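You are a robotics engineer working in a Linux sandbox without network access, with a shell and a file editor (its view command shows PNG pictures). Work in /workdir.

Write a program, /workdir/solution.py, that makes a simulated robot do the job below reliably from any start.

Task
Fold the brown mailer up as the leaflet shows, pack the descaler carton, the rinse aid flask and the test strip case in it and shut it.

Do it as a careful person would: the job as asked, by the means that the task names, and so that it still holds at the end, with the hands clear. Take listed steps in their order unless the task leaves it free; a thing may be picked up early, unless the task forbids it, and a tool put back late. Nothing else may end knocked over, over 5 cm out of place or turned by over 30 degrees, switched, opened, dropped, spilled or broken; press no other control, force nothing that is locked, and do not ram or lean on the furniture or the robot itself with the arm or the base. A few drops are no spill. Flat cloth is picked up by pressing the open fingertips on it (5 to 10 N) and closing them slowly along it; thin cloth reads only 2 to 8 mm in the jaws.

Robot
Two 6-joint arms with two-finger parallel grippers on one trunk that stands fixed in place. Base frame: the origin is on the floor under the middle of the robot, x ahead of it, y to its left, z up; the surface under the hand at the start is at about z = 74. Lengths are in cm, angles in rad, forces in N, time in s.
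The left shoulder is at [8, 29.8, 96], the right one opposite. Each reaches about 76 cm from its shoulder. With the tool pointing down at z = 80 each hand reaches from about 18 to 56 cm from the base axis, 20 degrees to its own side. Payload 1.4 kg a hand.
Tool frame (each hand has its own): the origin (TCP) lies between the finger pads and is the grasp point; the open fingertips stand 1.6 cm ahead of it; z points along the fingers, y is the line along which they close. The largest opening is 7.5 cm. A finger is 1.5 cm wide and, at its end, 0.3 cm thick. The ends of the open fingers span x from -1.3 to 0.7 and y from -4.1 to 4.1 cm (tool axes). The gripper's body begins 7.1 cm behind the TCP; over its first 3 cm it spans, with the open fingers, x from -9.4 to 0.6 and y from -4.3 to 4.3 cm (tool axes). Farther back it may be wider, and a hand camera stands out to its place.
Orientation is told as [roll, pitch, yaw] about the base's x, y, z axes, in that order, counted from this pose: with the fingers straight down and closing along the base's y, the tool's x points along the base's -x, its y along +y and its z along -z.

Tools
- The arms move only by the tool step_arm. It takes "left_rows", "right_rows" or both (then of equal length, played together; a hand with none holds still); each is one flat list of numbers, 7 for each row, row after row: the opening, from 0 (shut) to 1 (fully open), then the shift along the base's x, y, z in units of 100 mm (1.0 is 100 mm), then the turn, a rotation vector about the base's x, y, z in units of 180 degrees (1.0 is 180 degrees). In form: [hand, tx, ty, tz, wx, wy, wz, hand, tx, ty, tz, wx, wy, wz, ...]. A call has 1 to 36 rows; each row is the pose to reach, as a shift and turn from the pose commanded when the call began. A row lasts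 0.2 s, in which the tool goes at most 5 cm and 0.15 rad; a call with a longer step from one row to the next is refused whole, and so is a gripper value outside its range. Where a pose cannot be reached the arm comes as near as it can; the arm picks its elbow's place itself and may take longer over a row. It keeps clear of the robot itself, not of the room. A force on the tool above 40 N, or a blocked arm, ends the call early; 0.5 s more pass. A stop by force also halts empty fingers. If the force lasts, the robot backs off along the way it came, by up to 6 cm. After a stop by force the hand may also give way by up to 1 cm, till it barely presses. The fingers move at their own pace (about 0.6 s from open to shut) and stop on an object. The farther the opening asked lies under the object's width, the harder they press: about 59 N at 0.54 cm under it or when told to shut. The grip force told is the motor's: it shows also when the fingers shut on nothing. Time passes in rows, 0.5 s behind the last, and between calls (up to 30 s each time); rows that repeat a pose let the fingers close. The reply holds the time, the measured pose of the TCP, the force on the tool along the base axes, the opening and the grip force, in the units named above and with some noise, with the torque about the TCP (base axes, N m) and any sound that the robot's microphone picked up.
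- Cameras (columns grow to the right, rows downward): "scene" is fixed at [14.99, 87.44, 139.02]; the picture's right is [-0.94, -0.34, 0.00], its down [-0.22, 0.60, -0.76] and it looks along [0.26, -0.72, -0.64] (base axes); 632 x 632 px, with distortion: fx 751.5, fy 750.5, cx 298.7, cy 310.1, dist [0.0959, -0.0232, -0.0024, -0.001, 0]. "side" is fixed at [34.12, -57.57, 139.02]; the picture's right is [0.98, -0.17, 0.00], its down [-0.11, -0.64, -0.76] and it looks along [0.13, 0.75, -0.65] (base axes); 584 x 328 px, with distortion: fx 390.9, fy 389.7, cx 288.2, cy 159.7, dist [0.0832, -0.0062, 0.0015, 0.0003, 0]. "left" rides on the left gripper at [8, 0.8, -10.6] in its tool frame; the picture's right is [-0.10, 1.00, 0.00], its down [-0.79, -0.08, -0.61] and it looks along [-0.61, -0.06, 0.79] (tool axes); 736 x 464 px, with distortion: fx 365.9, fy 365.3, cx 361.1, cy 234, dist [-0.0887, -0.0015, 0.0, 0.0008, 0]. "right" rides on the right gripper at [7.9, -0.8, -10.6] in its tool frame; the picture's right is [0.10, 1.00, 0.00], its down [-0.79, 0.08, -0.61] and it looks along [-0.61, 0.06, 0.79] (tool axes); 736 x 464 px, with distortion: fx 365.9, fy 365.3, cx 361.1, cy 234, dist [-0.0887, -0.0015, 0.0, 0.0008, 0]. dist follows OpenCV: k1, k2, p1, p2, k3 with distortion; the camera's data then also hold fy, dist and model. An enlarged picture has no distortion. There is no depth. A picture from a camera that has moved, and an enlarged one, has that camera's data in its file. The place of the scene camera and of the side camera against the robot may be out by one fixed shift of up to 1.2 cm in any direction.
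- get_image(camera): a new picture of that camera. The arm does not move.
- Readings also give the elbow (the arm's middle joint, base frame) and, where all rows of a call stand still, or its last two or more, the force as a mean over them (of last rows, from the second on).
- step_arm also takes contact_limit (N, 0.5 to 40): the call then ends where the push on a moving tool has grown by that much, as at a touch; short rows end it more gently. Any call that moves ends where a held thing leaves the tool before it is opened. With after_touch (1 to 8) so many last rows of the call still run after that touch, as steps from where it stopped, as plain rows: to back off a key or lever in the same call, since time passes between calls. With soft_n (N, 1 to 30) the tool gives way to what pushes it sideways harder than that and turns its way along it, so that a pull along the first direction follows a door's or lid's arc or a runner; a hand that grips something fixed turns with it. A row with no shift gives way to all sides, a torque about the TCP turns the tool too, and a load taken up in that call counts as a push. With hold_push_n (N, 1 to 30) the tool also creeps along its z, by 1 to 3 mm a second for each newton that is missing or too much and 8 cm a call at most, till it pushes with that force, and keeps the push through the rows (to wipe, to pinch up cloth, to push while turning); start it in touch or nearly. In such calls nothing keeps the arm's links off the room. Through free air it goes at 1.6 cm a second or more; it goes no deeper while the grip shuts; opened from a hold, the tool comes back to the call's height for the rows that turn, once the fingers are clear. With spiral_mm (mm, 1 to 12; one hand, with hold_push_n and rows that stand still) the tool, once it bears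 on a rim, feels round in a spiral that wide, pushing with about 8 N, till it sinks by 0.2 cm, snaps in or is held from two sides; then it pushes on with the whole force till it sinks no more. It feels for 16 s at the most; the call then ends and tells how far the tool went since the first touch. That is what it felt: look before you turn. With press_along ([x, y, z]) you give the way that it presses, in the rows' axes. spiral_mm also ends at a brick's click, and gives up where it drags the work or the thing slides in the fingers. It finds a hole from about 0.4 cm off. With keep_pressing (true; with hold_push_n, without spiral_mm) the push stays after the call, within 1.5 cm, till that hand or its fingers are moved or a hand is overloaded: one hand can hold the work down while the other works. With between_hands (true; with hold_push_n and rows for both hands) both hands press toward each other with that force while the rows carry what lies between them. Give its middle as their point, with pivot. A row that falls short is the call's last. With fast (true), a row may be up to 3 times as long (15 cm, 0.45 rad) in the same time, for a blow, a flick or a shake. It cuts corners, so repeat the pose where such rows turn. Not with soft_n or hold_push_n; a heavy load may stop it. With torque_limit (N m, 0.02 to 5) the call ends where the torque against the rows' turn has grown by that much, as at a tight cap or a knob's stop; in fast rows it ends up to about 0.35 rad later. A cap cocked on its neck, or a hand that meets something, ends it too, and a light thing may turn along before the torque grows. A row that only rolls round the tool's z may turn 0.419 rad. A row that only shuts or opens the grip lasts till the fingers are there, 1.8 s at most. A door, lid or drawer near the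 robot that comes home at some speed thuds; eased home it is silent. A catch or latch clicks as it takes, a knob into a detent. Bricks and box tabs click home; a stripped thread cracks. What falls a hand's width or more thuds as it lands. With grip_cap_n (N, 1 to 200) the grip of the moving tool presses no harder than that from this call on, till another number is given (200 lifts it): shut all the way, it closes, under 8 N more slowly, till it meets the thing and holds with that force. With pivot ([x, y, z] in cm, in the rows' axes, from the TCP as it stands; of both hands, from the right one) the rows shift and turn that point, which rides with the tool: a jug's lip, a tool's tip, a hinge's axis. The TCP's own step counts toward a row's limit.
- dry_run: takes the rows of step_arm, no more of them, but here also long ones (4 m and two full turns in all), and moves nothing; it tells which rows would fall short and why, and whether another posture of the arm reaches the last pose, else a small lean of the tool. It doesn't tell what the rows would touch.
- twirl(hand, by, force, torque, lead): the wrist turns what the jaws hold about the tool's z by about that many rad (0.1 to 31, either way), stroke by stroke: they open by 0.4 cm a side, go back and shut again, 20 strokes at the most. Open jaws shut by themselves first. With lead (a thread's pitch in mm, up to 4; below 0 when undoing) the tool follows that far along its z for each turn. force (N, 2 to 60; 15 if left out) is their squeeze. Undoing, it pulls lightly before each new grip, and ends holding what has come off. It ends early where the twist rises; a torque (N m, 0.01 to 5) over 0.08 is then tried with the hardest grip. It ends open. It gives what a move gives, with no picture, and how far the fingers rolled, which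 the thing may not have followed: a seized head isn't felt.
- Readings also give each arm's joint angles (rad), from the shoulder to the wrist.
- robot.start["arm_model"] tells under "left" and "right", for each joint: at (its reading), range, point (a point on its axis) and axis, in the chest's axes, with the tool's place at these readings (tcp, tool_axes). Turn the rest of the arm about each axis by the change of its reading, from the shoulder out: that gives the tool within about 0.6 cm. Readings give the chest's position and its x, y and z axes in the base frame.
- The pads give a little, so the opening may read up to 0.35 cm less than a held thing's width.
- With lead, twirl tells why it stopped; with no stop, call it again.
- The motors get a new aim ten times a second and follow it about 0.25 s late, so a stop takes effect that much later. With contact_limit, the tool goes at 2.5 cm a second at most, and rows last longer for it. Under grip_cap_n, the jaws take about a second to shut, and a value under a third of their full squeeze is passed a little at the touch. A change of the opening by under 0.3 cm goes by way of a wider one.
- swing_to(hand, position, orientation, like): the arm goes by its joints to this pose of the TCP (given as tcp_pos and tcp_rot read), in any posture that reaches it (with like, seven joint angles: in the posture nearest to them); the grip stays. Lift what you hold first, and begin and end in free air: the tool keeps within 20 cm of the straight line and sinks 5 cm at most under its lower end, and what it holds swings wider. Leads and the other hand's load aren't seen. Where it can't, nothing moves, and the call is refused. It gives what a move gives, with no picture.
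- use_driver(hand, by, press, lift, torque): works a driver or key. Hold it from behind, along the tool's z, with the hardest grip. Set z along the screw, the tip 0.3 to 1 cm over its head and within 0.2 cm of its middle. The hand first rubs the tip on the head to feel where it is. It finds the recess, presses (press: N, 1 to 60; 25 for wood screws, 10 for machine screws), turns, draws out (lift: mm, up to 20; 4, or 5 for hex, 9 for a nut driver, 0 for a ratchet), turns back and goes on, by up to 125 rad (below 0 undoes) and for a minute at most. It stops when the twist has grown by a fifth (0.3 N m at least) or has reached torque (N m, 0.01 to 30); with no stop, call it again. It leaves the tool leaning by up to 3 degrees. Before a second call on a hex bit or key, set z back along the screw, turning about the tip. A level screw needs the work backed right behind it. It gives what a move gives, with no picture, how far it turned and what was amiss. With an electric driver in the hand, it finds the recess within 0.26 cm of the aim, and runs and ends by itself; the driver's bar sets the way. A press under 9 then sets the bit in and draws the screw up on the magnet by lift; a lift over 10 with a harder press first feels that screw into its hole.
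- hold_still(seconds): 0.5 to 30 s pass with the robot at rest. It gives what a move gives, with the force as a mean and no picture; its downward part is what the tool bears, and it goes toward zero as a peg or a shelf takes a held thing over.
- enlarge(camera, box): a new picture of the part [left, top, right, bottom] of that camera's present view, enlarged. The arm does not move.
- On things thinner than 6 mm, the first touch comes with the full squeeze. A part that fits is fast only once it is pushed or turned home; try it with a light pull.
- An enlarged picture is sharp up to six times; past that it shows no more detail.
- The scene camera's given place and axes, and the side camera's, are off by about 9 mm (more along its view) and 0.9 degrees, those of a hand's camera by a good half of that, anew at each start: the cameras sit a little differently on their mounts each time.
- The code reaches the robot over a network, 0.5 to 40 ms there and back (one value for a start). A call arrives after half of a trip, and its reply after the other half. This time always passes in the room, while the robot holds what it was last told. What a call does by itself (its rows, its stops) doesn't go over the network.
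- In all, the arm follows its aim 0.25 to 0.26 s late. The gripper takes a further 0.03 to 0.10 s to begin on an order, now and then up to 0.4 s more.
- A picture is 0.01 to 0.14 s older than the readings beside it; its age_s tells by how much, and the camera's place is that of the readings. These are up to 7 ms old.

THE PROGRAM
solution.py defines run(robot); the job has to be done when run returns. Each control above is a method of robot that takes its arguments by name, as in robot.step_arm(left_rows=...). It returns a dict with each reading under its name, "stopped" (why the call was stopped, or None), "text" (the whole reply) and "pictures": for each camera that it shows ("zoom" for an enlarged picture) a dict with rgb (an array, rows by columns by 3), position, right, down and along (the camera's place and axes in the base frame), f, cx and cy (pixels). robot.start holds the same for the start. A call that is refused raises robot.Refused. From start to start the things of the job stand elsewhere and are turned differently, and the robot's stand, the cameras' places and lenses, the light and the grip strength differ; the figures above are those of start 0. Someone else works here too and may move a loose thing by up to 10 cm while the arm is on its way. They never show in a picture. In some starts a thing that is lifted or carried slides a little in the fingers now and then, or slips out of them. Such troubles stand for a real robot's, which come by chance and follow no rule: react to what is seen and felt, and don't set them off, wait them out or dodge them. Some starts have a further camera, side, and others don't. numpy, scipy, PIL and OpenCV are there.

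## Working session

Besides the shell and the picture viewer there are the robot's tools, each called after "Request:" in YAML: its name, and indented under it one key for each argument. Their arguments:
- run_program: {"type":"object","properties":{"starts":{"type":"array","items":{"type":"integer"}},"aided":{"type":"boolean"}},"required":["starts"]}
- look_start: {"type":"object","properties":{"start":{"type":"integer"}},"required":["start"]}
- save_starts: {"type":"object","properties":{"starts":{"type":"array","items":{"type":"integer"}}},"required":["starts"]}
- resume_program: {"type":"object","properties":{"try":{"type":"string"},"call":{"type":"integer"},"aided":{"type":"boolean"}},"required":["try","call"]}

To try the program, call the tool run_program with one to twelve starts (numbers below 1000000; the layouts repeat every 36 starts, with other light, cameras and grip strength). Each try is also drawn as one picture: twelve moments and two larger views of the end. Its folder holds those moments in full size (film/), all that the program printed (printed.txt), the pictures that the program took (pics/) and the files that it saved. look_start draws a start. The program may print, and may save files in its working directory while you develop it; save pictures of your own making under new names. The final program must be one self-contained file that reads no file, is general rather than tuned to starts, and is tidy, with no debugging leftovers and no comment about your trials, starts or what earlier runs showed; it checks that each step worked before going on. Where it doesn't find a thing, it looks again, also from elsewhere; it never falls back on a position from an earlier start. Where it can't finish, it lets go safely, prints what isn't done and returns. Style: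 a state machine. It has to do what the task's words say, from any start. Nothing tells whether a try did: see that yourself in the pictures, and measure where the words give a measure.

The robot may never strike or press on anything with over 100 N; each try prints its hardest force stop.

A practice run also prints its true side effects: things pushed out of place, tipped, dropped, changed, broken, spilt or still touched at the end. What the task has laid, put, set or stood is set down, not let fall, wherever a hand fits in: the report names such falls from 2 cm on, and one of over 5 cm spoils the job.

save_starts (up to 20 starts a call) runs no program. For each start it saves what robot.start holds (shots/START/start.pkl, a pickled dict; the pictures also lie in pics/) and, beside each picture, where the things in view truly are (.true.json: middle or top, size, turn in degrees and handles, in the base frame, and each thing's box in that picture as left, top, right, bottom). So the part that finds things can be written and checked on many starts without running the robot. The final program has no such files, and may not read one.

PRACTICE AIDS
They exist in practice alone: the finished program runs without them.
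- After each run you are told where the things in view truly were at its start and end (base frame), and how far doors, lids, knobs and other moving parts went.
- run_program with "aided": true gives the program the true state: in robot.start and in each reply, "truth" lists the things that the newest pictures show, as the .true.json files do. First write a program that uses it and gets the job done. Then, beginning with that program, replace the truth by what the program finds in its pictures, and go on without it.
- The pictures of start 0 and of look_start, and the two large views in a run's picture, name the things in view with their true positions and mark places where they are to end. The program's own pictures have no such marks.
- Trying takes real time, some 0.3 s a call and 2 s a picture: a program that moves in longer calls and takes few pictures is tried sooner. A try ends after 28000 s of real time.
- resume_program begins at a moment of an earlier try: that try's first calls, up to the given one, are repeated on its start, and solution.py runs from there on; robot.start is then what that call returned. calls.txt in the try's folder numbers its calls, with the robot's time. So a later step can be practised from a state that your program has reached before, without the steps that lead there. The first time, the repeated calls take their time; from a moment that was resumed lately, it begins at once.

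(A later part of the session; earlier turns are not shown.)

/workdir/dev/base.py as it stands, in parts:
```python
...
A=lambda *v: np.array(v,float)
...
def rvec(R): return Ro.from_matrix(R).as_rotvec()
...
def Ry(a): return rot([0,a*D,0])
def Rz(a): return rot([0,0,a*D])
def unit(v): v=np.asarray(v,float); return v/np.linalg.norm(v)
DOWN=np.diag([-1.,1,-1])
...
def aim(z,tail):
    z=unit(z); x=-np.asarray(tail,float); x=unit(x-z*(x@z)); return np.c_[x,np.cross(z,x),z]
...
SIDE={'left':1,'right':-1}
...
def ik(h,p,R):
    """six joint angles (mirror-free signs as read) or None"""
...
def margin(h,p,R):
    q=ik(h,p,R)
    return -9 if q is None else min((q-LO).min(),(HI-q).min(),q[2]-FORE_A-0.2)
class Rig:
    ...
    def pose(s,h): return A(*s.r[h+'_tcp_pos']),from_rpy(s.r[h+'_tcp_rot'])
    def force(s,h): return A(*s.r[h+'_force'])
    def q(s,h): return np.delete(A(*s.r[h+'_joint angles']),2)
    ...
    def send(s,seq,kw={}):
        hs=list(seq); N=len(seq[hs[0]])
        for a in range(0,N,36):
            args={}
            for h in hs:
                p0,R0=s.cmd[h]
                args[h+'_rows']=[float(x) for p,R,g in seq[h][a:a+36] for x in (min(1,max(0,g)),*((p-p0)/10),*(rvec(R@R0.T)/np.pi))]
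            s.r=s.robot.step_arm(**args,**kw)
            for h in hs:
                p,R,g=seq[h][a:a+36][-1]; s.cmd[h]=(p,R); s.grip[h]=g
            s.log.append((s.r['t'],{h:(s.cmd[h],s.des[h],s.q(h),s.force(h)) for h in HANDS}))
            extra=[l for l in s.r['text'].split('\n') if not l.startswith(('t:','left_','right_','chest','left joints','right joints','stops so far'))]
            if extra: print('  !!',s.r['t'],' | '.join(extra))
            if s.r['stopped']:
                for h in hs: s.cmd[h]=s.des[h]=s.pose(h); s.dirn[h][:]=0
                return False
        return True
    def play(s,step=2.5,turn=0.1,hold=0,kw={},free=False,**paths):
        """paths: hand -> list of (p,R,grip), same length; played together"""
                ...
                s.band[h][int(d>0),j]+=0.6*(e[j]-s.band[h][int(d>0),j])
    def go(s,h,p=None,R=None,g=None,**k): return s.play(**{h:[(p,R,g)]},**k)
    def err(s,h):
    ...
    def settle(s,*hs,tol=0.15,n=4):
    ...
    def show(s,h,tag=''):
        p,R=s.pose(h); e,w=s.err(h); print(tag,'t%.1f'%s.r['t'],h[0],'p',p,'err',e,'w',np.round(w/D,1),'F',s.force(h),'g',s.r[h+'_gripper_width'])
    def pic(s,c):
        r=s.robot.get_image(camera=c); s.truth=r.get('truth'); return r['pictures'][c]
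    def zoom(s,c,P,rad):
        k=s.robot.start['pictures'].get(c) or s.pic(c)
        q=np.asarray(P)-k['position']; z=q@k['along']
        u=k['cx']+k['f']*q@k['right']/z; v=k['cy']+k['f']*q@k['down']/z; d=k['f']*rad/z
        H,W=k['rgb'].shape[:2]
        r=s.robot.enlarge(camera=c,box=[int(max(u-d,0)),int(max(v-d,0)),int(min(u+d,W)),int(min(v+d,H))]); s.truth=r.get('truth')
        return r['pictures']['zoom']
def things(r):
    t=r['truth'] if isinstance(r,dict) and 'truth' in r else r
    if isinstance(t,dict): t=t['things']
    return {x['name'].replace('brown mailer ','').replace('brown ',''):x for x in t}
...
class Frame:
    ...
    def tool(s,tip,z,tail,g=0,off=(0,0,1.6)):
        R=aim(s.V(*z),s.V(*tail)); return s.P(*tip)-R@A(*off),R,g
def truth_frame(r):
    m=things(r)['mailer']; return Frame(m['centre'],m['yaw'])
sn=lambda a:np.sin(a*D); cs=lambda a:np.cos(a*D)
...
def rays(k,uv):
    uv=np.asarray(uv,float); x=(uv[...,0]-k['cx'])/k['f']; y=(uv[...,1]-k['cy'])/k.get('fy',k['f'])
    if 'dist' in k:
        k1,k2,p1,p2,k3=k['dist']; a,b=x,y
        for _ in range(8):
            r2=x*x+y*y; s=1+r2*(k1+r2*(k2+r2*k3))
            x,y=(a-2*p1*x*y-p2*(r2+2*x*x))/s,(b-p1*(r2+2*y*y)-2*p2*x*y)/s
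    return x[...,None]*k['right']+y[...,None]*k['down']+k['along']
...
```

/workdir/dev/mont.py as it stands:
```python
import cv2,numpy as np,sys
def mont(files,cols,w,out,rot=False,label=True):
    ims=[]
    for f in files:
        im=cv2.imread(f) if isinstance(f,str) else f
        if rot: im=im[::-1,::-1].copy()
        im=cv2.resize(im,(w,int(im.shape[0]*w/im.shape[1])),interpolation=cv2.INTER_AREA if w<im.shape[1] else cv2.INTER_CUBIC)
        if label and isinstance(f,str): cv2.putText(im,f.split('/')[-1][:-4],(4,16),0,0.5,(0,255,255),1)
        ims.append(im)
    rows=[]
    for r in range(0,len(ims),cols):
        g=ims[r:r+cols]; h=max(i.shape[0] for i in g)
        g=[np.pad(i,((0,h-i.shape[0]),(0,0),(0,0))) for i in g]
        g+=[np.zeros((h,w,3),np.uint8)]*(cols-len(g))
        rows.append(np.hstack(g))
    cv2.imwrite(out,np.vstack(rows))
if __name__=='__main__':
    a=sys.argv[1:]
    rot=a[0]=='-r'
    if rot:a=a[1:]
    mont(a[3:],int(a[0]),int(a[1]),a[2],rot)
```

View /workdir/view/a.png

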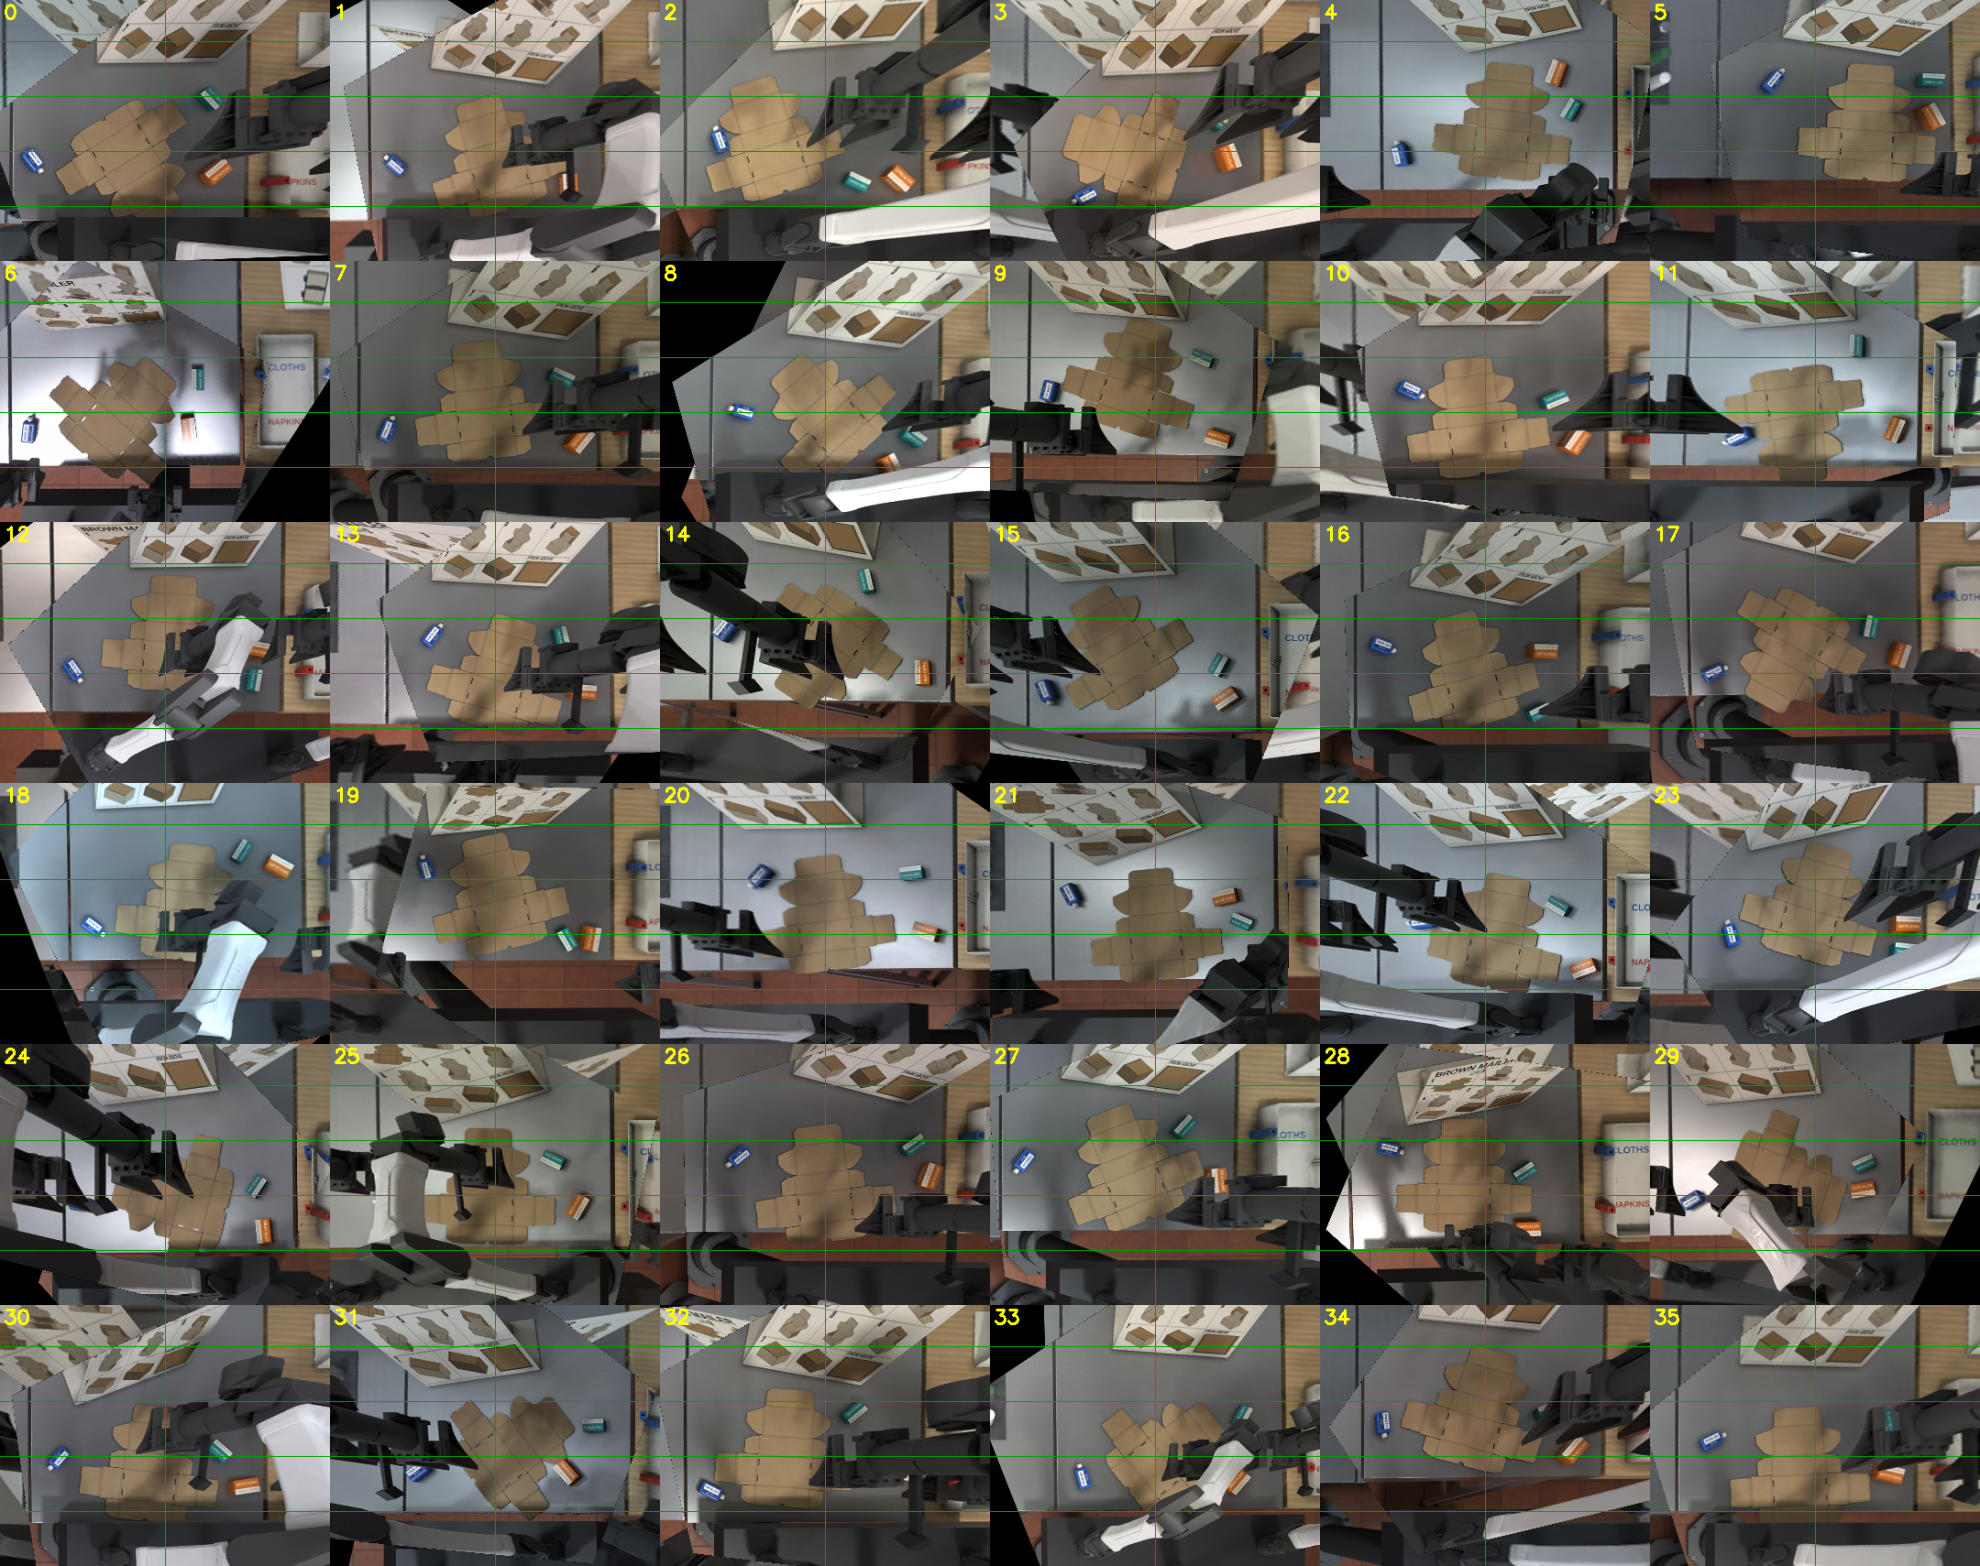

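```bash
cd /workdir; python3 - <<'E'
s=open('dev/base.py').read()
s=s.replace("""            if s.r['stopped']:
""","""            if s.r['stopped'] or 'out of reach' in s.r['text']:
""")
s=s.replace("    def go(s,h,","""    def dry(s,**paths):
        args={}
        for h in paths:
            p0,R0=s.cmd[h]; args[h+'_rows']=[float(x) for p,R,g in paths[h] for x in (g,*((p-p0)/10),*(rvec(R@R0.T)/np.pi))]
        return s.robot.dry_run(**args)['text']
    def go(s,h,""")
open('dev/base.py','w').write(s)
E
cat > dev/e2.py <<'E'
import sys
def run(robot):
    G=Rig(robot); F=truth_frame(robot.start); sc=robot.start['pictures']['scene']
    out=open('probe.txt','w')
    G.play(left=[(A(30,30,92),DOWN,0)],right=[(A(30,-25,92),DOWN,0)])
    for name,R,y,z in (('cam back',DOWN,-5,76),('cam back',DOWN,-25,76),('cam back',DOWN,-5,82),('cam back',DOWN,-5,88),('cam right',Rz(90)@DOWN,-5,76),('cam left',Rz(-60)@DOWN,-15,76),('tilt30',Ry(-30)@DOWN,-5,76),('tilt30 side',Ry(-30)@Rz(90)@DOWN,-5,76),('in20',Ry(20)@DOWN,-5,76)):
        print(name,y,z,'x=34-0.6*row',G.dry(right=[(A(34-0.6*i,y,z),R,0) for i in range(1,37)])[:260],file=out)
    W=Frame((38,0),-90)
    for name,g,t,tail in (('vert shut',0,0,(0,1,0)),('vert open',1,0,(0,1,0)),('t15',0,15,(0,1,0)),('t30',0,30,(0,1,0)),('t45',0,45,(0,1,0)),('t30 tails facing',0,30,(1,0,0)),('t15 tails facing',0,15,(1,0,0)),('t45 tails facing',0,45,(1,0,0))):
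        l=[W.tool((-(9-0.25*i),0,3),(sn(t),0,-cs(t)),tail,g) for i in range(1,37)]
        r=[W.tool(((9-0.25*i),0,3),(-sn(t),0,-cs(t)),(-tail[0],tail[1],0),g) for i in range(1,37)]
        print(name,'tip gap=18-0.5*row',G.dry(left=l,right=r)[:260],file=out)
    out.close()
    h='left' if sc['position'][1]<0 else 'right'
    P=A(42,0,86); v=unit(P+A(0,0,3)-sc['position'])
    z=unit(np.cross(v,np.cross(A(0,0,-1),v)))
    R=aim(z,np.cross(v,z))
    if R[0,0]>0: R=aim(z,-np.cross(v,z))
    o='right' if h=='left' else 'left'
    G.go(o,A(20,28*SIDE[o],96),Rz(-40*SIDE[o])@DOWN)
    G.go(h,P,R,0,hold=2); k=G.zoom('scene',P-4*R[:,2]-3*R[:,0],9); shots=[(k,G.pose(h),0)]
    for sgn in (1,-1):
        R2=R@Rz(90*sgn)
        if margin(h,P,R2)<0.1: continue
        G.go(h,P,R2,1,hold=2); shots.append((G.zoom('scene',P-4*R2[:,2],9),G.pose(h),1)); break
    pickle.dump(shots,open('shots.pkl','wb'))
    L=lambda x,z,t=25,y=-8.3: F.tool((x,y,z),(sn(t),0,-cs(t)),(0,1,0))
    H=lambda z: F.tool((3.5,-8,z),(-sn(30),0,-cs(30)),(0,1,0))
    G.play(**{h:[L(-16,8) if h=='left' else H(6)]})
    G.play(left=[L(-16,8)],right=[H(6)]); G.pic('left')
    G.play(left=[L(-16,2)],right=[H(2)],step=1,free=True,hold=1); G.show('left'); G.show('right'); G.settle('left','right'); G.show('left'); G.show('right')
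    G.play(left=[L(-16,-0.4)],right=[H(-1.5)],step=0.6,hold=1); G.show('left'); G.show('right'); G.pic('left')
    ang=lambda:'%s %s'%(things(G.r)['mailer']['centre'],things(G.r).get('left front ear',{}).get('now'))
    for x in (-15,-14.4,-13.8,-13.2):
        G.play(left=[L(x,-0.2)],step=0.4); G.show('left','x%.1f '%x+ang())
    G.pic('left')
    r=3.7
    for a in (10,20,35,50):
        G.play(left=[L(-9.5-r*cs(a),r*sn(a))],step=0.4); G.show('left','a%d '%a+ang())
    G.pic('left')
    for x,z in ((-11,3),(-9.8,3),(-8.5,3),(-7.3,2.5),(-6.5,1.7),(-6,0.8)):
        G.play(left=[L(x,z)],step=0.8); print('in',ang(),end='')
        G.play(left=[L(-9.5+(x+9.5)*0.5-1.5,3.3),L(-14.2,2.5),L(-16,1.5)] if x<-8 else [L(-9.5+(x+9.5)*0.5,3.3),L(-12.5,3.0),L(-14,2)],step=1.5); print('  released',ang())
    G.r=robot.hold_still(seconds=8); print('later',ang())
    G.pic('left')
    pickle.dump(G.log,open('log.pkl','wb'))
E
cat dev/base.py dev/e2.py > solution.py
```

```text
(no output)
```

Request:
run_program:
  starts: [20]
  aided: true

```text
start 20: the program ran to its end; ended at 69 s after 57 calls; force stops 0; side effects: kit box front is still touched; picture: runs/008_start20/film.png
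truly, at the start (base frame, cm): brown mailer middle [41.6, -2.1, 74.1], turned -83.0 degrees; descaler carton middle [42.7, -38.3, 74.9], turned -108.0 degrees; brown mailer inside top [42.0, -2.0, 74.3], turned -83.0 degrees; rinse aid flask middle [62.6, 20.5, 75.0], turned 138.0 degrees; test strip case middle [63.7, -33.5, 74.8], turned 97.0 degrees; brown mailer right front ear middle [34.5, -15.0, 74.1], turned to -0.0 degrees (shut 90.0, open 0.0); brown mailer front wall middle [32.9, -3.2, 74.1], turned to -0.0 degrees (shut 90.0, open 0.0); brown mailer right outer wall middle [43.3, -15.3, 74.1], turned to -0.0 degrees (shut 90.0, open 0.0); brown mailer right wall top middle [43.7, -19.0, 74.1], turned to 0.0 degrees (shut 90.0, open 0.0); brown mailer right inner wall middle [44.2, -22.7, 74.1], turned to 0.0 degrees (shut 90.0, open 0.0); brown mailer right back ear middle [51.7, -12.8, 74.1], turned to 0.0 degrees (shut 90.0, open 0.0); brown mailer left inner wall middle [39.1, 18.6, 74.1], turned to 0.0 degrees (shut 90.0, open 0.0); cream pot middle [63.3, 61.0, 77.1], turned 90.0 degrees; brown mailer left front ear middle [31.5, 8.6, 74.1], turned to -0.0 degrees (shut 90.0, open 0.0); brown mailer back wall middle [50.4, -1.0, 74.1], turned to -0.0 degrees (shut 90.0, open 0.0); brown mailer left wall top middle [39.5, 14.9, 74.1], turned to 0.0 degrees (shut 90.0, open 0.0)
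truly, at the end (base frame, cm): brown mailer middle [41.7, -1.5, 74.2], turned -83.0 degrees; descaler carton middle [42.7, -38.3, 74.9], turned -108.0 degrees; brown mailer inside top [42.1, -1.4, 74.3], turned -83.0 degrees; rinse aid flask middle [62.6, 20.5, 75.0], turned 138.0 degrees; test strip case middle [63.7, -33.5, 74.8], turned 97.0 degrees; brown mailer left front ear middle [31.6, 9.3, 74.2], turned to 0.1 degrees (shut 90.0, open 0.0); brown mailer front wall middle [32.9, -2.5, 74.1], turned to 0.0 degrees (shut 90.0, open 0.0); brown mailer right front ear middle [34.4, -14.3, 74.2], turned to 0.0 degrees (shut 90.0, open 0.0); brown mailer left outer wall middle [40.1, 11.7, 74.2], turned to 0.0 degrees (shut 90.0, open 0.0); brown mailer left wall top middle [39.7, 15.5, 74.2], turned to -0.0 degrees (shut 90.0, open 0.0); brown mailer left inner wall middle [39.2, 19.2, 74.2], turned to -0.0 degrees (shut 90.0, open 0.0); brown mailer right outer wall middle [43.2, -14.7, 74.2], turned to 0.0 degrees (shut 90.0, open 0.0); brown mailer right wall top middle [43.7, -18.4, 74.2], turned to -0.0 degrees (shut 90.0, open 0.0); brown mailer back wall middle [50.5, -0.4, 74.2], turned to -0.0 degrees (shut 90.0, open 0.0); brown mailer left back ear middle [48.9, 11.4, 74.2], turned to 0.0 degrees (shut 90.0, open 0.0); brown mailer right inner wall middle [44.1, -22.1, 74.2], turned to -0.0 degrees (shut 90.0, open 0.0)
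truly, parts that move: brown mailer right front ear turns from 90 (shut) to 0 (open) degrees: -0 at the start, -0 to -0 on the way, 0 at the end; brown mailer front wall turns from 90 (shut) to 0 (open) degrees: -0 at the start, -0 to -0 on the way, 0 at the end; brown mailer right outer wall turns from 90 (shut) to 0 (open) degrees: -0 at the start, -0 to -0 on the way, 0 at the end; brown mailer right wall top turns from 90 (shut) to 0 (open) degrees: 0 at the start, 0 to 0 on the way, -0 at the end; brown mailer right inner wall turns from 90 (shut) to 0 (open) degrees: 0 at the start, 0 to 0 on the way, -0 at the end; brown mailer right back ear turns from 90 (shut) to 0 (open) degrees: 0 at the start, 0 to 0 on the way, 0 at the end; brown mailer left inner wall turns from 90 (shut) to 0 (open) degrees: 0 at the start, 0 to 0 on the way, -0 at the end; brown mailer left front ear turns from 90 (shut) to 0 (open) degrees: -0 at the start, -0 to 0.1 on the way, 0.1 at the end
 t21.6 l p [31.   13.44 77.21] err [0.33 0.   0.24] w [-0.4 -0.6 -0.1] F [ 1.2 -0.2  1.5] g 0.01
 t21.6 r p [34.05 -7.4  77.34] err [0.13 0.06 0.05] w [ 0.3 -0.1  0. ] F [ 0.2 -0.1  1.5] g 0.0
 t25.3 l p [31.73 13.41 77.53] err [-0.4   0.03 -0.08] w [ 0.1  0.2 -0.4] F [-0.5 -0.4  0.7] g 0.01
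 t25.3 r p [34.24 -7.38 77.35] err [-0.06  0.04  0.04] w [-0.   0.1  0.1] F [0.  0.3 0.1] g 0.0
 t27.2 l p [31.19 13.49 75.38] err [ 0.14 -0.05 -0.33] w [ 0.3 -0.5 -0.5] F [-0.6  2.5  6.6] g 0.01
 t27.2 r p [33.96 -7.01 75.43] err [ 0.22 -0.33 -1.54] w [-2.6 -1.6  0.2] F [-2.1 -4.8 11.5] g 0.0
x-15.0 [41.7, -1.7, 74.2] 0.0 t28.4 l p [31.12 13.32 75.43] err [ 0.33 -0.87 -0.18] w [-0.7 -1.3 -0.5] F [-3.6  5.6  7.8] g 0.01
x-14.4 [41.7, -1.6, 74.2] 0.0 t29.3 l p [31.16 13.21 75.44] err [ 0.36 -1.36 -0.19] w [-1.8 -1.6 -0.8] F [-3.5  9.5 12.6] g 0.01
x-13.8 [41.7, -1.6, 74.2] 0.0 t30.2 l p [31.16 13.13 75.44] err [ 0.44 -1.87 -0.19] w [-2.9 -1.9 -1. ] F [-3.7 11.3 13.4] g 0.01
x-13.2 [41.7, -1.6, 74.2] 0.0 t31.1 l p [31.19 13.03 75.46] err [ 0.48 -2.37 -0.21] w [-4.1 -2.2 -1.2] F [-4.1 13.8 15.4] g 0.01
a10 [41.7, -1.6, 74.2] 0.1 t32.3 l p [31.36 12.02 75.55] err [ 0.32 -1.41  0.54] w [-3.7 -0.9 -0.4] F [ 0.   3.3 -1.2] g 0.01
a20 [41.7, -1.6, 74.2] 0.1 t33.2 l p [31.21 11.38 76.14] err [ 0.49 -0.94  0.58] w [-2.9 -1.3 -0.2] F [ 0.2  1.  -1. ] g 0.01
a35 [41.7, -1.6, 74.2] 0.1 t34.3 l p [31.92 10.43 77.24] err [-0.17 -0.43  0.33] w [-1.4 -0.1 -0.2] F [-0.5  0.4 -1.6] g 0.01
a50 [41.7, -1.6, 74.2] 0.1 t35.4 l p [31.9   9.84 77.83] err [-0.07 -0.49  0.45] w [-1.3 -0.3 -0.2] F [ 0.2 -0.2 -3.5] g 0.01
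in [41.7, -1.6, 74.2] 0.1  released [41.7, -1.6, 74.2] 0.1
in [41.7, -1.6, 74.2] 0.1  released [41.7, -1.6, 74.2] 0.1
in [41.7, -1.6, 74.2] 0.1  released [41.7, -1.5, 74.2] 0.1
in [41.7, -1.5, 74.2] 0.1  released [41.7, -1.5, 74.2] 0.1
in [41.7, -1.5, 74.2] 0.1  released [41.7, -1.5, 74.2] 0.1
in [41.7, -1.5, 74.2] 0.1  released [41.7, -1.5, 74.2] 0.1
later [41.7, -1.5, 74.2] 0.1
```

```bash
cd /workdir; R=$(ls -d runs/* | tail -1); echo $R; cat $R/probe.txt | cut -c1-200; python3 dev/mont.py 3 640 view/a.png $R/pics/*zoom.png $(ls $R/pics/*left.png | tail -n 4)
```

```text
runs/008_start20
cam back -5 76 x=34-0.6*row right hand would fall short: row 29, 30, 31, 32, 33, 34, 35, 36 (row 29: the arm would meet the robot's body; short by 0.5 cm and 0.0 rad; no clear posture reaches the last
cam back -25 76 x=34-0.6*row right hand would fall short: row 24, 25, 26, 27, 28, 29, 30, 31, 32, 33, 34, 35, 36 (row 24: the arm would meet the robot's body; short by 0.8 cm and 0.0 rad; no clear pos
cam back -5 82 x=34-0.6*row right hand would fall short: row 29, 30, 31, 32, 33, 34, 35, 36 (row 29: the arm would meet the robot's body; short by 0.6 cm and 0.0 rad; no clear posture reaches the last
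cam back -5 88 x=34-0.6*row every row is in reach
cam right -5 76 x=34-0.6*row right hand would fall short: row 23, 24, 25, 26, 27, 28, 29, 30, 31, 32, 33, 34, 35, 36 (row 23: the arm would meet the robot's body; short by 0.6 cm and 0.0 rad; no clear
cam left -15 76 x=34-0.6*row right hand would fall short: row 24, 25, 26, 27, 28, 29, 30, 31, 32, 33, 34, 35, 36 (row 24: the arm would meet the robot's body; short by 0.7 cm and 0.0 rad; no clear pos
tilt30 -5 76 x=34-0.6*row right hand would fall short: row 5, 6, 7, 8, 9, 10, 11, 12, 13, 14, 15, 16, 17, 18, 19, 20, 21, 22, 23, 24, 25, 26, 27, 28, 29, 30, 31, 32, 33, 34, 35, 36 (row 5: the arm wou
tilt30 side -5 76 x=34-0.6*row right hand would fall short: row 16, 17, 18, 19, 20, 21, 22, 23, 24, 25, 26, 27, 28, 29, 30, 31, 32, 33, 34, 35, 36 (row 16: the arm would meet the robot's body; short b
in20 -5 76 x=34-0.6*row right hand would fall short: row 31, 32, 33, 34, 35, 36 (row 31: the arm would meet the robot's body; short by 0.4 cm and 0.0 rad; no clear posture reaches the last pose from h
vert shut tip gap=18-0.5*row every row is in reach
vert open tip gap=18-0.5*row every row is in reach
t15 tip gap=18-0.5*row every row is in reach
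t30 tip gap=18-0.5*row every row is in reach
t45 tip gap=18-0.5*row every row is in reach
t30 tails facing tip gap=18-0.5*row every row is in reach
t15 tails facing tip gap=18-0.5*row every row is in reach
t45 tails facing tip gap=18-0.5*row every row is in reach
```

View /workdir/view/a.png

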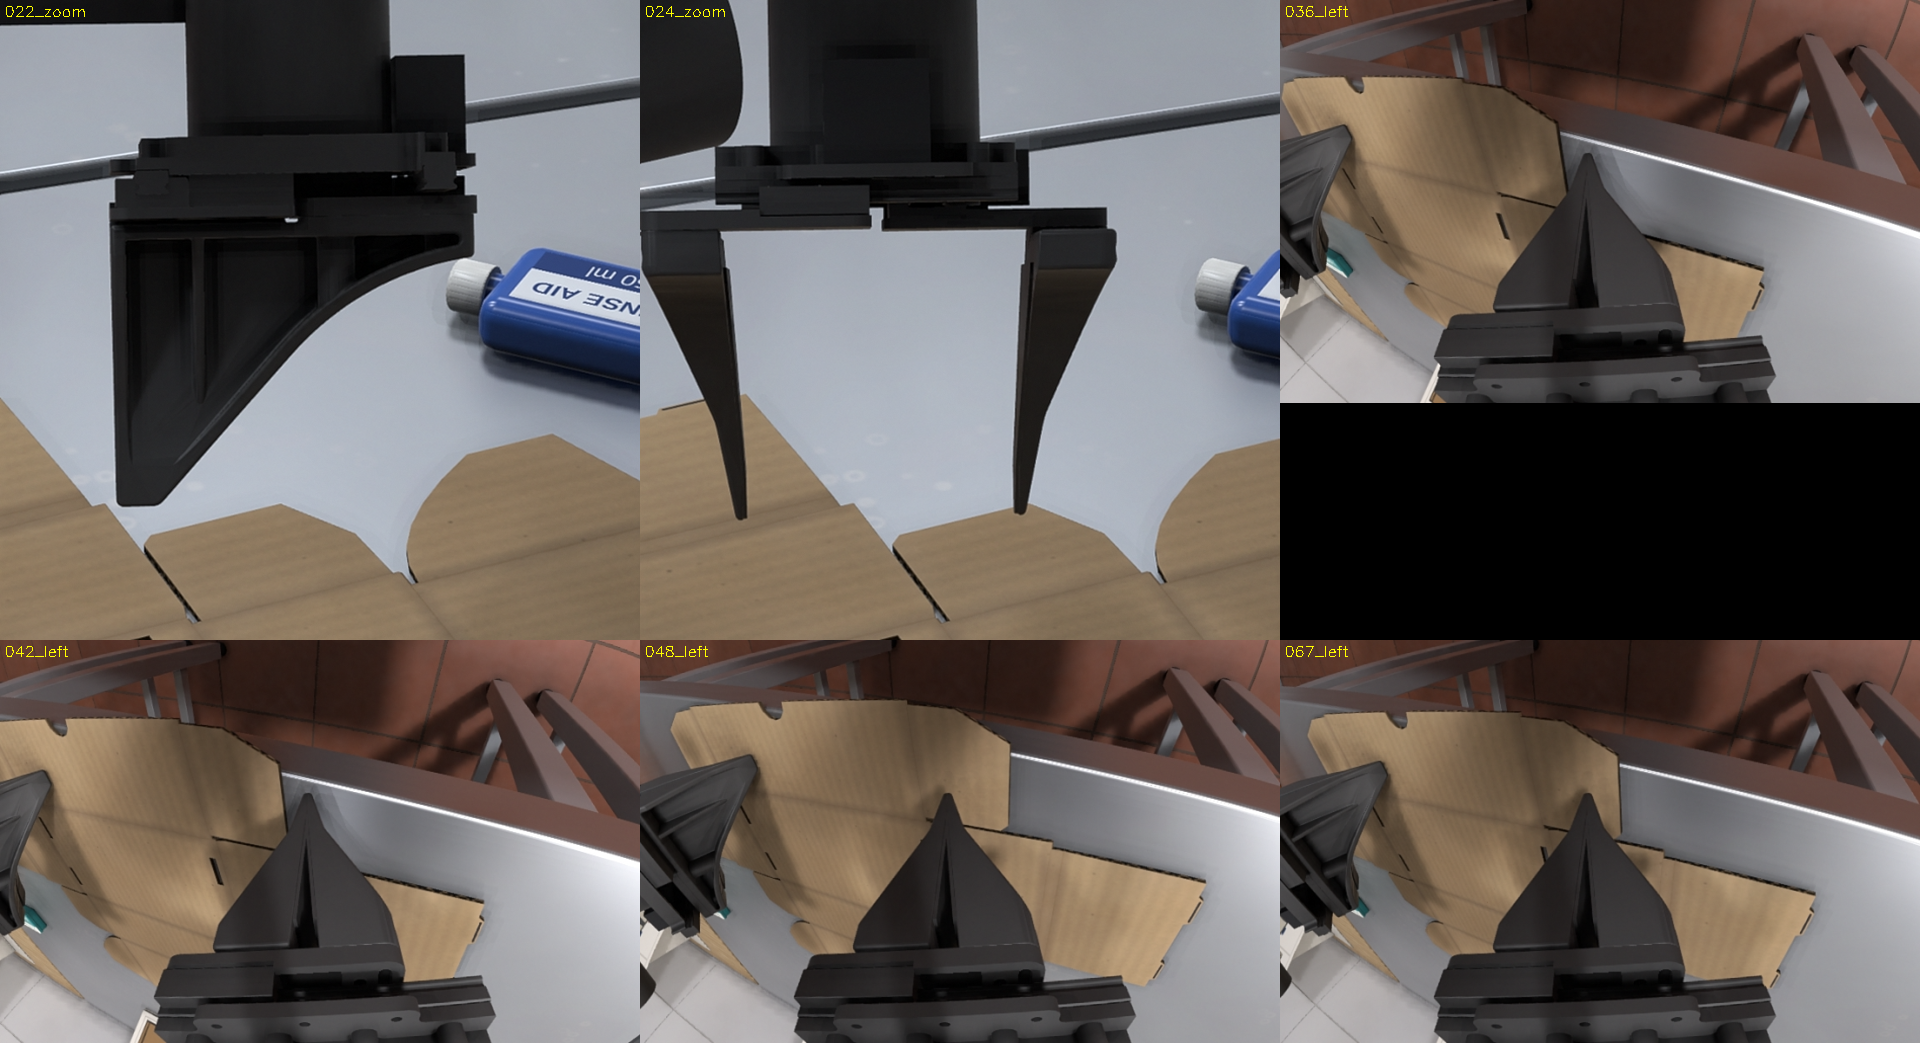

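```bash
cd /workdir/dev; cat > t.py <<'E'
from base import *
S=pickle.load(open('../runs/008_start20/shots.pkl','rb'))
def bp(k,pose,uv,axis,val):
    p,R=pose; d=rays(k,np.array(uv,float)*k['rgb'].shape[1]/640); o=R.T@(k['position']-p); d=d@R
    return o+d*((val-o[axis])/d[:,axis])[:,None]
print(S[0][0]['rgb'].shape)
print(bp(*S[0][:2],[(117,503),(160,503),(200,455),(260,385),(310,330),(360,293),(420,266),(473,253),(475,198),(111,205),(111,230),(140,140),(455,135),(187,60),(390,60),(464,55)],1,0))
print(bp(*S[1][:2],[(375,513),(386,513),(375,470),(404,415),(440,340),(476,265),(476,230),(386,235),(380,300),(105,518),(97,518),(76,415),(106,470),(76,145),(388,150),(388,203),(130,60),(338,60)],0,0))
print(bp(*S[1][:2],[(476,265),(476,230),(386,235),(76,145),(388,150)],0,-9))
E
python3 t.py; cd ..
cat > dev/e2.py <<'E'
def run(robot):
    G=Rig(robot); F=truth_frame(robot.start)
    def L(x,z,t=0,g=0,y=-8.3):
        p,R,g=F.tool((x,y,z),(sn(t),0,-cs(t)),(0,1,0),g,off=(0,-3.75*g,1.6)); return p,R,g
    H=lambda z: F.tool((3.5,-7,z),(-sn(25),0,-cs(25)),(0,1,0))
    G.play(left=[L(-15.8,8)],right=[H(6)])
    G.play(left=[L(-15.8,1)],right=[H(1)],step=1,free=True,hold=1)
    G.play(left=[L(-15.8,-0.2)],right=[H(-1.2)],step=0.6,hold=1); G.show('left'); G.show('right'); G.pic('left')
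    ang=lambda:'%s %s'%(things(G.r)['mailer']['centre'],things(G.r).get('left front ear',{}).get('now'))
    for g in (0.3,0.5,0.65):
        G.go('left',g=g,hold=2); G.show('left','g '+ang())
    G.pic('left'); x0=-15.8+3.75*g; r=-9.5-x0
    for a in (10,20,35,50):
        G.play(left=[L(-9.5-r*cs(a),r*sn(a)*1.2,a/3,g)],step=0.4); G.show('left','a%d '%a+ang())
    G.pic('left')
    L2=lambda x,z:L(x,z,20,g)
    for x,z in ((-11,3.2),(-9.8,3.2),(-8.5,3.2),(-7.3,2.7),(-6.5,1.9),(-6,0.8)):
        G.play(left=[L2(x,z)],step=0.8); print('in',ang(),end='')
        G.play(left=[L2(-9.5+(x+9.5)*0.5-1.5,3.3),L2(-13.7,2.7),L2(-15,2.2)] if x<-8 else [L2(-9.5+(x+9.5)*0.5,3.3),L2(-12.5,3.0),L2(-14,2.5)],step=1.5); print('  released',ang())
    G.r=robot.hold_still(seconds=8); print('later',ang())
    G.pic('left')
    pickle.dump(G.log,open('log.pkl','wb'))
E
cat dev/base.py dev/e2.py > solution.py
```

```text
(632, 632, 3)
[[  3.15   0.     0.86]
 [  1.94   0.     0.89]
 [  0.78   0.    -0.44]
 [ -0.95   0.    -2.38]
 [ -2.39   0.    -3.9 ]
 [ -3.82   0.    -4.91]
 [ -5.53   0.    -5.64]
 [ -7.03   0.    -5.98]
 [ -7.12   0.    -7.52]
 [  3.13   0.    -7.51]
 [  3.14   0.    -6.81]
 [  2.27   0.    -9.32]
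 [ -6.59   0.    -9.3 ]
 [  0.9    0.   -11.53]
 [ -4.8    0.   -11.43]
 [ -6.88   0.   -11.54]]
[[  0.     1.18   1.04]
 [  0.     1.49   1.05]
 [  0.     1.2   -0.17]
 [  0.     2.06  -1.7 ]
 [  0.     3.12  -3.79]
 [  0.     4.18  -5.88]
 [  0.     4.2   -6.86]
 [  0.     1.67  -6.77]
 [  0.     1.45  -4.95]
 [  0.    -6.43   1.01]
 [  0.    -6.65   1.01]
 [  0.    -7.17  -1.9 ]
 [  0.    -6.37  -0.34]
 [  0.    -6.97  -9.47]
 [  0.     1.78  -9.15]
 [  0.     1.74  -7.67]
 [  0.    -5.4  -11.81]
 [  0.     0.43 -11.7 ]]
[[-9.    3.92 -5.73]
 [-9.    3.94 -6.66]
 [-9.    1.54 -6.58]
 [-9.   -6.64 -9.13]
 [-9.    1.65 -8.83]]
```

Request:
run_program:
  starts: [20]
  aided: true

```text
start 20: the program ran to its end; ended at 48 s after 27 calls; force stops 0; side effects: kit box front is still touched; picture: runs/009_start20/film.png
truly, at the start (base frame, cm): brown mailer middle [41.6, -2.1, 74.1], turned -83.0 degrees; descaler carton middle [42.7, -38.3, 74.9], turned -108.0 degrees; brown mailer inside top [42.0, -2.0, 74.3], turned -83.0 degrees; rinse aid flask middle [62.6, 20.5, 75.0], turned 138.0 degrees; test strip case middle [63.7, -33.5, 74.8], turned 97.0 degrees; brown mailer right front ear middle [34.5, -15.0, 74.1], turned to -0.0 degrees (shut 90.0, open 0.0); brown mailer front wall middle [32.9, -3.2, 74.1], turned to -0.0 degrees (shut 90.0, open 0.0); brown mailer right outer wall middle [43.3, -15.3, 74.1], turned to -0.0 degrees (shut 90.0, open 0.0); brown mailer right wall top middle [43.7, -19.0, 74.1], turned to 0.0 degrees (shut 90.0, open 0.0); brown mailer right inner wall middle [44.2, -22.7, 74.1], turned to 0.0 degrees (shut 90.0, open 0.0); brown mailer right back ear middle [51.7, -12.8, 74.1], turned to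 0.0 degrees (shut 90.0, open 0.0); brown mailer left inner wall middle [39.1, 18.6, 74.1], turned to 0.0 degrees (shut 90.0, open 0.0); cream pot middle [63.3, 61.0, 77.1], turned 90.0 degrees; brown mailer left front ear middle [31.5, 8.6, 74.1], turned to -0.0 degrees (shut 90.0, open 0.0); brown mailer back wall middle [50.4, -1.0, 74.1], turned to -0.0 degrees (shut 90.0, open 0.0); brown mailer left wall top middle [39.5, 14.9, 74.1], turned to 0.0 degrees (shut 90.0, open 0.0)
truly, at the end (base frame, cm): brown mailer middle [41.6, -1.8, 74.2], turned -83.0 degrees; descaler carton middle [42.7, -38.3, 74.9], turned -108.0 degrees; brown mailer inside top [42.0, -1.7, 74.3], turned -83.0 degrees; rinse aid flask middle [62.6, 20.5, 75.0], turned 138.0 degrees; test strip case middle [63.7, -33.5, 74.8], turned 97.0 degrees; brown mailer front wall middle [32.9, -2.9, 74.1], turned to 0.0 degrees (shut 90.0, open 0.0); brown mailer left front ear middle [31.5, 8.9, 74.2], turned to 0.4 degrees (shut 90.0, open 0.0); brown mailer right front ear middle [34.5, -14.7, 74.2], turned to 0.0 degrees (shut 90.0, open 0.0); brown mailer left wall top middle [39.5, 15.2, 74.2], turned to -0.0 degrees (shut 90.0, open 0.0); brown mailer left outer wall middle [40.0, 11.4, 74.2], turned to 0.0 degrees (shut 90.0, open 0.0); brown mailer left inner wall middle [39.0, 18.9, 74.2], turned to -0.0 degrees (shut 90.0, open 0.0); brown mailer right outer wall middle [43.3, -15.0, 74.2], turned to 0.0 degrees (shut 90.0, open 0.0); brown mailer right wall top middle [43.7, -18.7, 74.2], turned to -0.0 degrees (shut 90.0, open 0.0); brown mailer back wall middle [50.4, -0.7, 74.2], turned to -0.0 degrees (shut 90.0, open 0.0); brown mailer right back ear middle [51.7, -12.5, 74.2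], turned to 0.0 degrees (shut 90.0, open 0.0); brown mailer right inner wall middle [44.2, -22.4, 74.2], turned to -0.0 degrees (shut 90.0, open 0.0)
truly, parts that move: brown mailer right front ear turns from 90 (shut) to 0 (open) degrees: -0 at the start, -0 to -0 on the way, 0 at the end; brown mailer front wall turns from 90 (shut) to 0 (open) degrees: -0 at the start, -0 to -0 on the way, 0 at the end; brown mailer right outer wall turns from 90 (shut) to 0 (open) degrees: -0 at the start, -0 to -0 on the way, 0 at the end; brown mailer right wall top turns from 90 (shut) to 0 (open) degrees: 0 at the start, 0 to 0 on the way, -0 at the end; brown mailer right inner wall turns from 90 (shut) to 0 (open) degrees: 0 at the start, 0 to 0 on the way, -0 at the end; brown mailer right back ear turns from 90 (shut) to 0 (open) degrees: 0 at the start, 0 to 0 on the way, 0 at the end; brown mailer left inner wall turns from 90 (shut) to 0 (open) degrees: 0 at the start, 0 to 0 on the way, -0 at the end; brown mailer left front ear turns from 90 (shut) to 0 (open) degrees: -0 at the start, -0 to 10.2 on the way, 0.4 at the end
 t7.2 l p [31.3  12.36 75.58] err [ 0.14  0.21 -0.18] w [ 0.4 -0.6 -0.1] F [0.1 0.5 5.1] g 0.0
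 t7.2 r p [34.78 -7.08 75.56] err [ 0.38 -0.02 -1.31] w [-1.2 -1.1  0. ] F [-2.4 -4.8 11.3] g 0.0
g [41.6, -2.0, 74.2] -0.0 t9.4 l p [31.23 12.46 75.63] err [ 0.21  0.11 -0.23] w [ 0.1 -0.6  0. ] F [1.4 1.5 0.2] g 2.17
g [41.6, -2.0, 74.2] 0.0 t10.7 l p [31.14 13.13 75.68] err [ 0.3  -0.56 -0.28] w [-1.3 -1.  -0.1] F [0.6 1.8 0.7] g 3.81
g [41.6, -2.0, 74.2] -0.0 t12.0 l p [31.07 13.6  75.74] err [ 0.37 -1.03 -0.34] w [-2.3 -1.2 -0.1] F [0.3 2.2 2.6] g 4.85
a10 [41.6, -2.0, 74.2] 2.5 t13.2 l p [31.13 13.73 75.85] err [ 0.3  -1.13  0.41] w [-2.7 -0.3 -0.1] F [ 2.1  0.2 -1.2] g 4.87
a20 [41.6, -2.0, 74.2] 10.2 t14.1 l p [31.13 13.71 76.39] err [ 0.31 -1.2   0.5 ] w [-3.2 -0.6  0.2] F [ 2.6  0.4 -1.1] g 4.87
a35 [41.6, -2.0, 74.2] 0.0 t15.2 l p [31.39 12.28 77.57] err [ 0.1  -0.13  0.16] w [-0.6  0.2  0. ] F [ 1.7 -1.6 -1. ] g 4.89
a50 [41.6, -2.0, 74.2] 0.0 t16.3 l p [31.57 11.75 78.26] err [-0.01 -0.19  0.12] w [-0.6  0.1  0. ] F [ 3.3 -1.1 -1.6] g 4.89
in [41.6, -2.0, 74.2] 0.0  released [41.6, -2.0, 74.2] 0.0
in [41.6, -1.9, 74.2] 0.0  released [41.6, -1.9, 74.2] 0.0
in [41.6, -1.9, 74.2] 0.0  released [41.6, -1.9, 74.2] 0.0
in [41.6, -1.9, 74.2] 0.0  released [41.6, -1.9, 74.2] 0.0
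in [41.6, -1.9, 74.2] -0.0  released [41.6, -1.9, 74.2] 0.0
in [41.6, -1.8, 74.2] 0.0  released [41.6, -1.8, 74.2] 0.4
later [41.6, -1.8, 74.2] 0.4
```

```bash
cd /workdir
cat > dev/e2.py <<'E'
def run(robot):
    G=Rig(robot); F=truth_frame(robot.start)
    def L(x,z,t=0,g=0,y=-8.3):
        p,R,g=F.tool((x,y,z),(sn(t),0,-cs(t)),(0,1,0),g,off=(0,-3.75*g,1.6)); return p,R,g
    H=lambda z: F.tool((3.5,-7,z),(-sn(25),0,-cs(25)),(0,1,0))
    G.play(left=[L(-15.8,8)],right=[H(6)])
    G.play(left=[L(-15.8,1)],right=[H(1)],step=1,free=True,hold=1)
    G.play(left=[L(-15.8,-0.2)],right=[H(-2.5)],step=0.6,hold=1); G.show('left'); G.show('right')
    ang=lambda:'%s %s j%s'%(things(G.r)['mailer']['centre'],things(G.r).get('left front ear',{}).get('now'),np.round((ik('left',*G.cmd['left'])-G.q('left'))/D,1))
    g=0.65; G.go('left',g=g,hold=3); G.show('left','g '+ang())
    for x,z in ((-12,-0.1),(-11,0),(-11,0.6),(-11,1.2),(-10.7,1.8),(-10.3,2.4)):
        G.play(left=[L(x,z,0,g)],step=0.4); G.show('left','x%.1f z%.1f '%(x,z)+ang())
    G.pic('left')
    L2=lambda x,z:L(x,z,20,g)
    for x,z in ((-10.3,2.6),(-9.3,3.2),(-8,3.2),(-7,2.7),(-6.2,1.9),(-6,0.8)):
        G.play(left=[L2(x,z)],step=0.8,hold=1); print('in',ang(),G.force('left'),end='')
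        G.play(left=[L2(-9.5+(x+9.5)*0.5-1.5,3.0),L2(-13.7,2.4),L2(-15,1.2),L2(-15,0.8)] if x<-8.5 else [L2(-9.5+(x+9.5)*0.5,3.3),L2(-12.5,3.0),L2(-14,2.0)],step=1.5); print('  released',ang()[:24])
    G.r=robot.hold_still(seconds=8); print('later',ang())
    G.pic('left')
    pickle.dump(G.log,open('log.pkl','wb'))
E
cat dev/base.py dev/e2.py > solution.py
```

```text
(no output)
```

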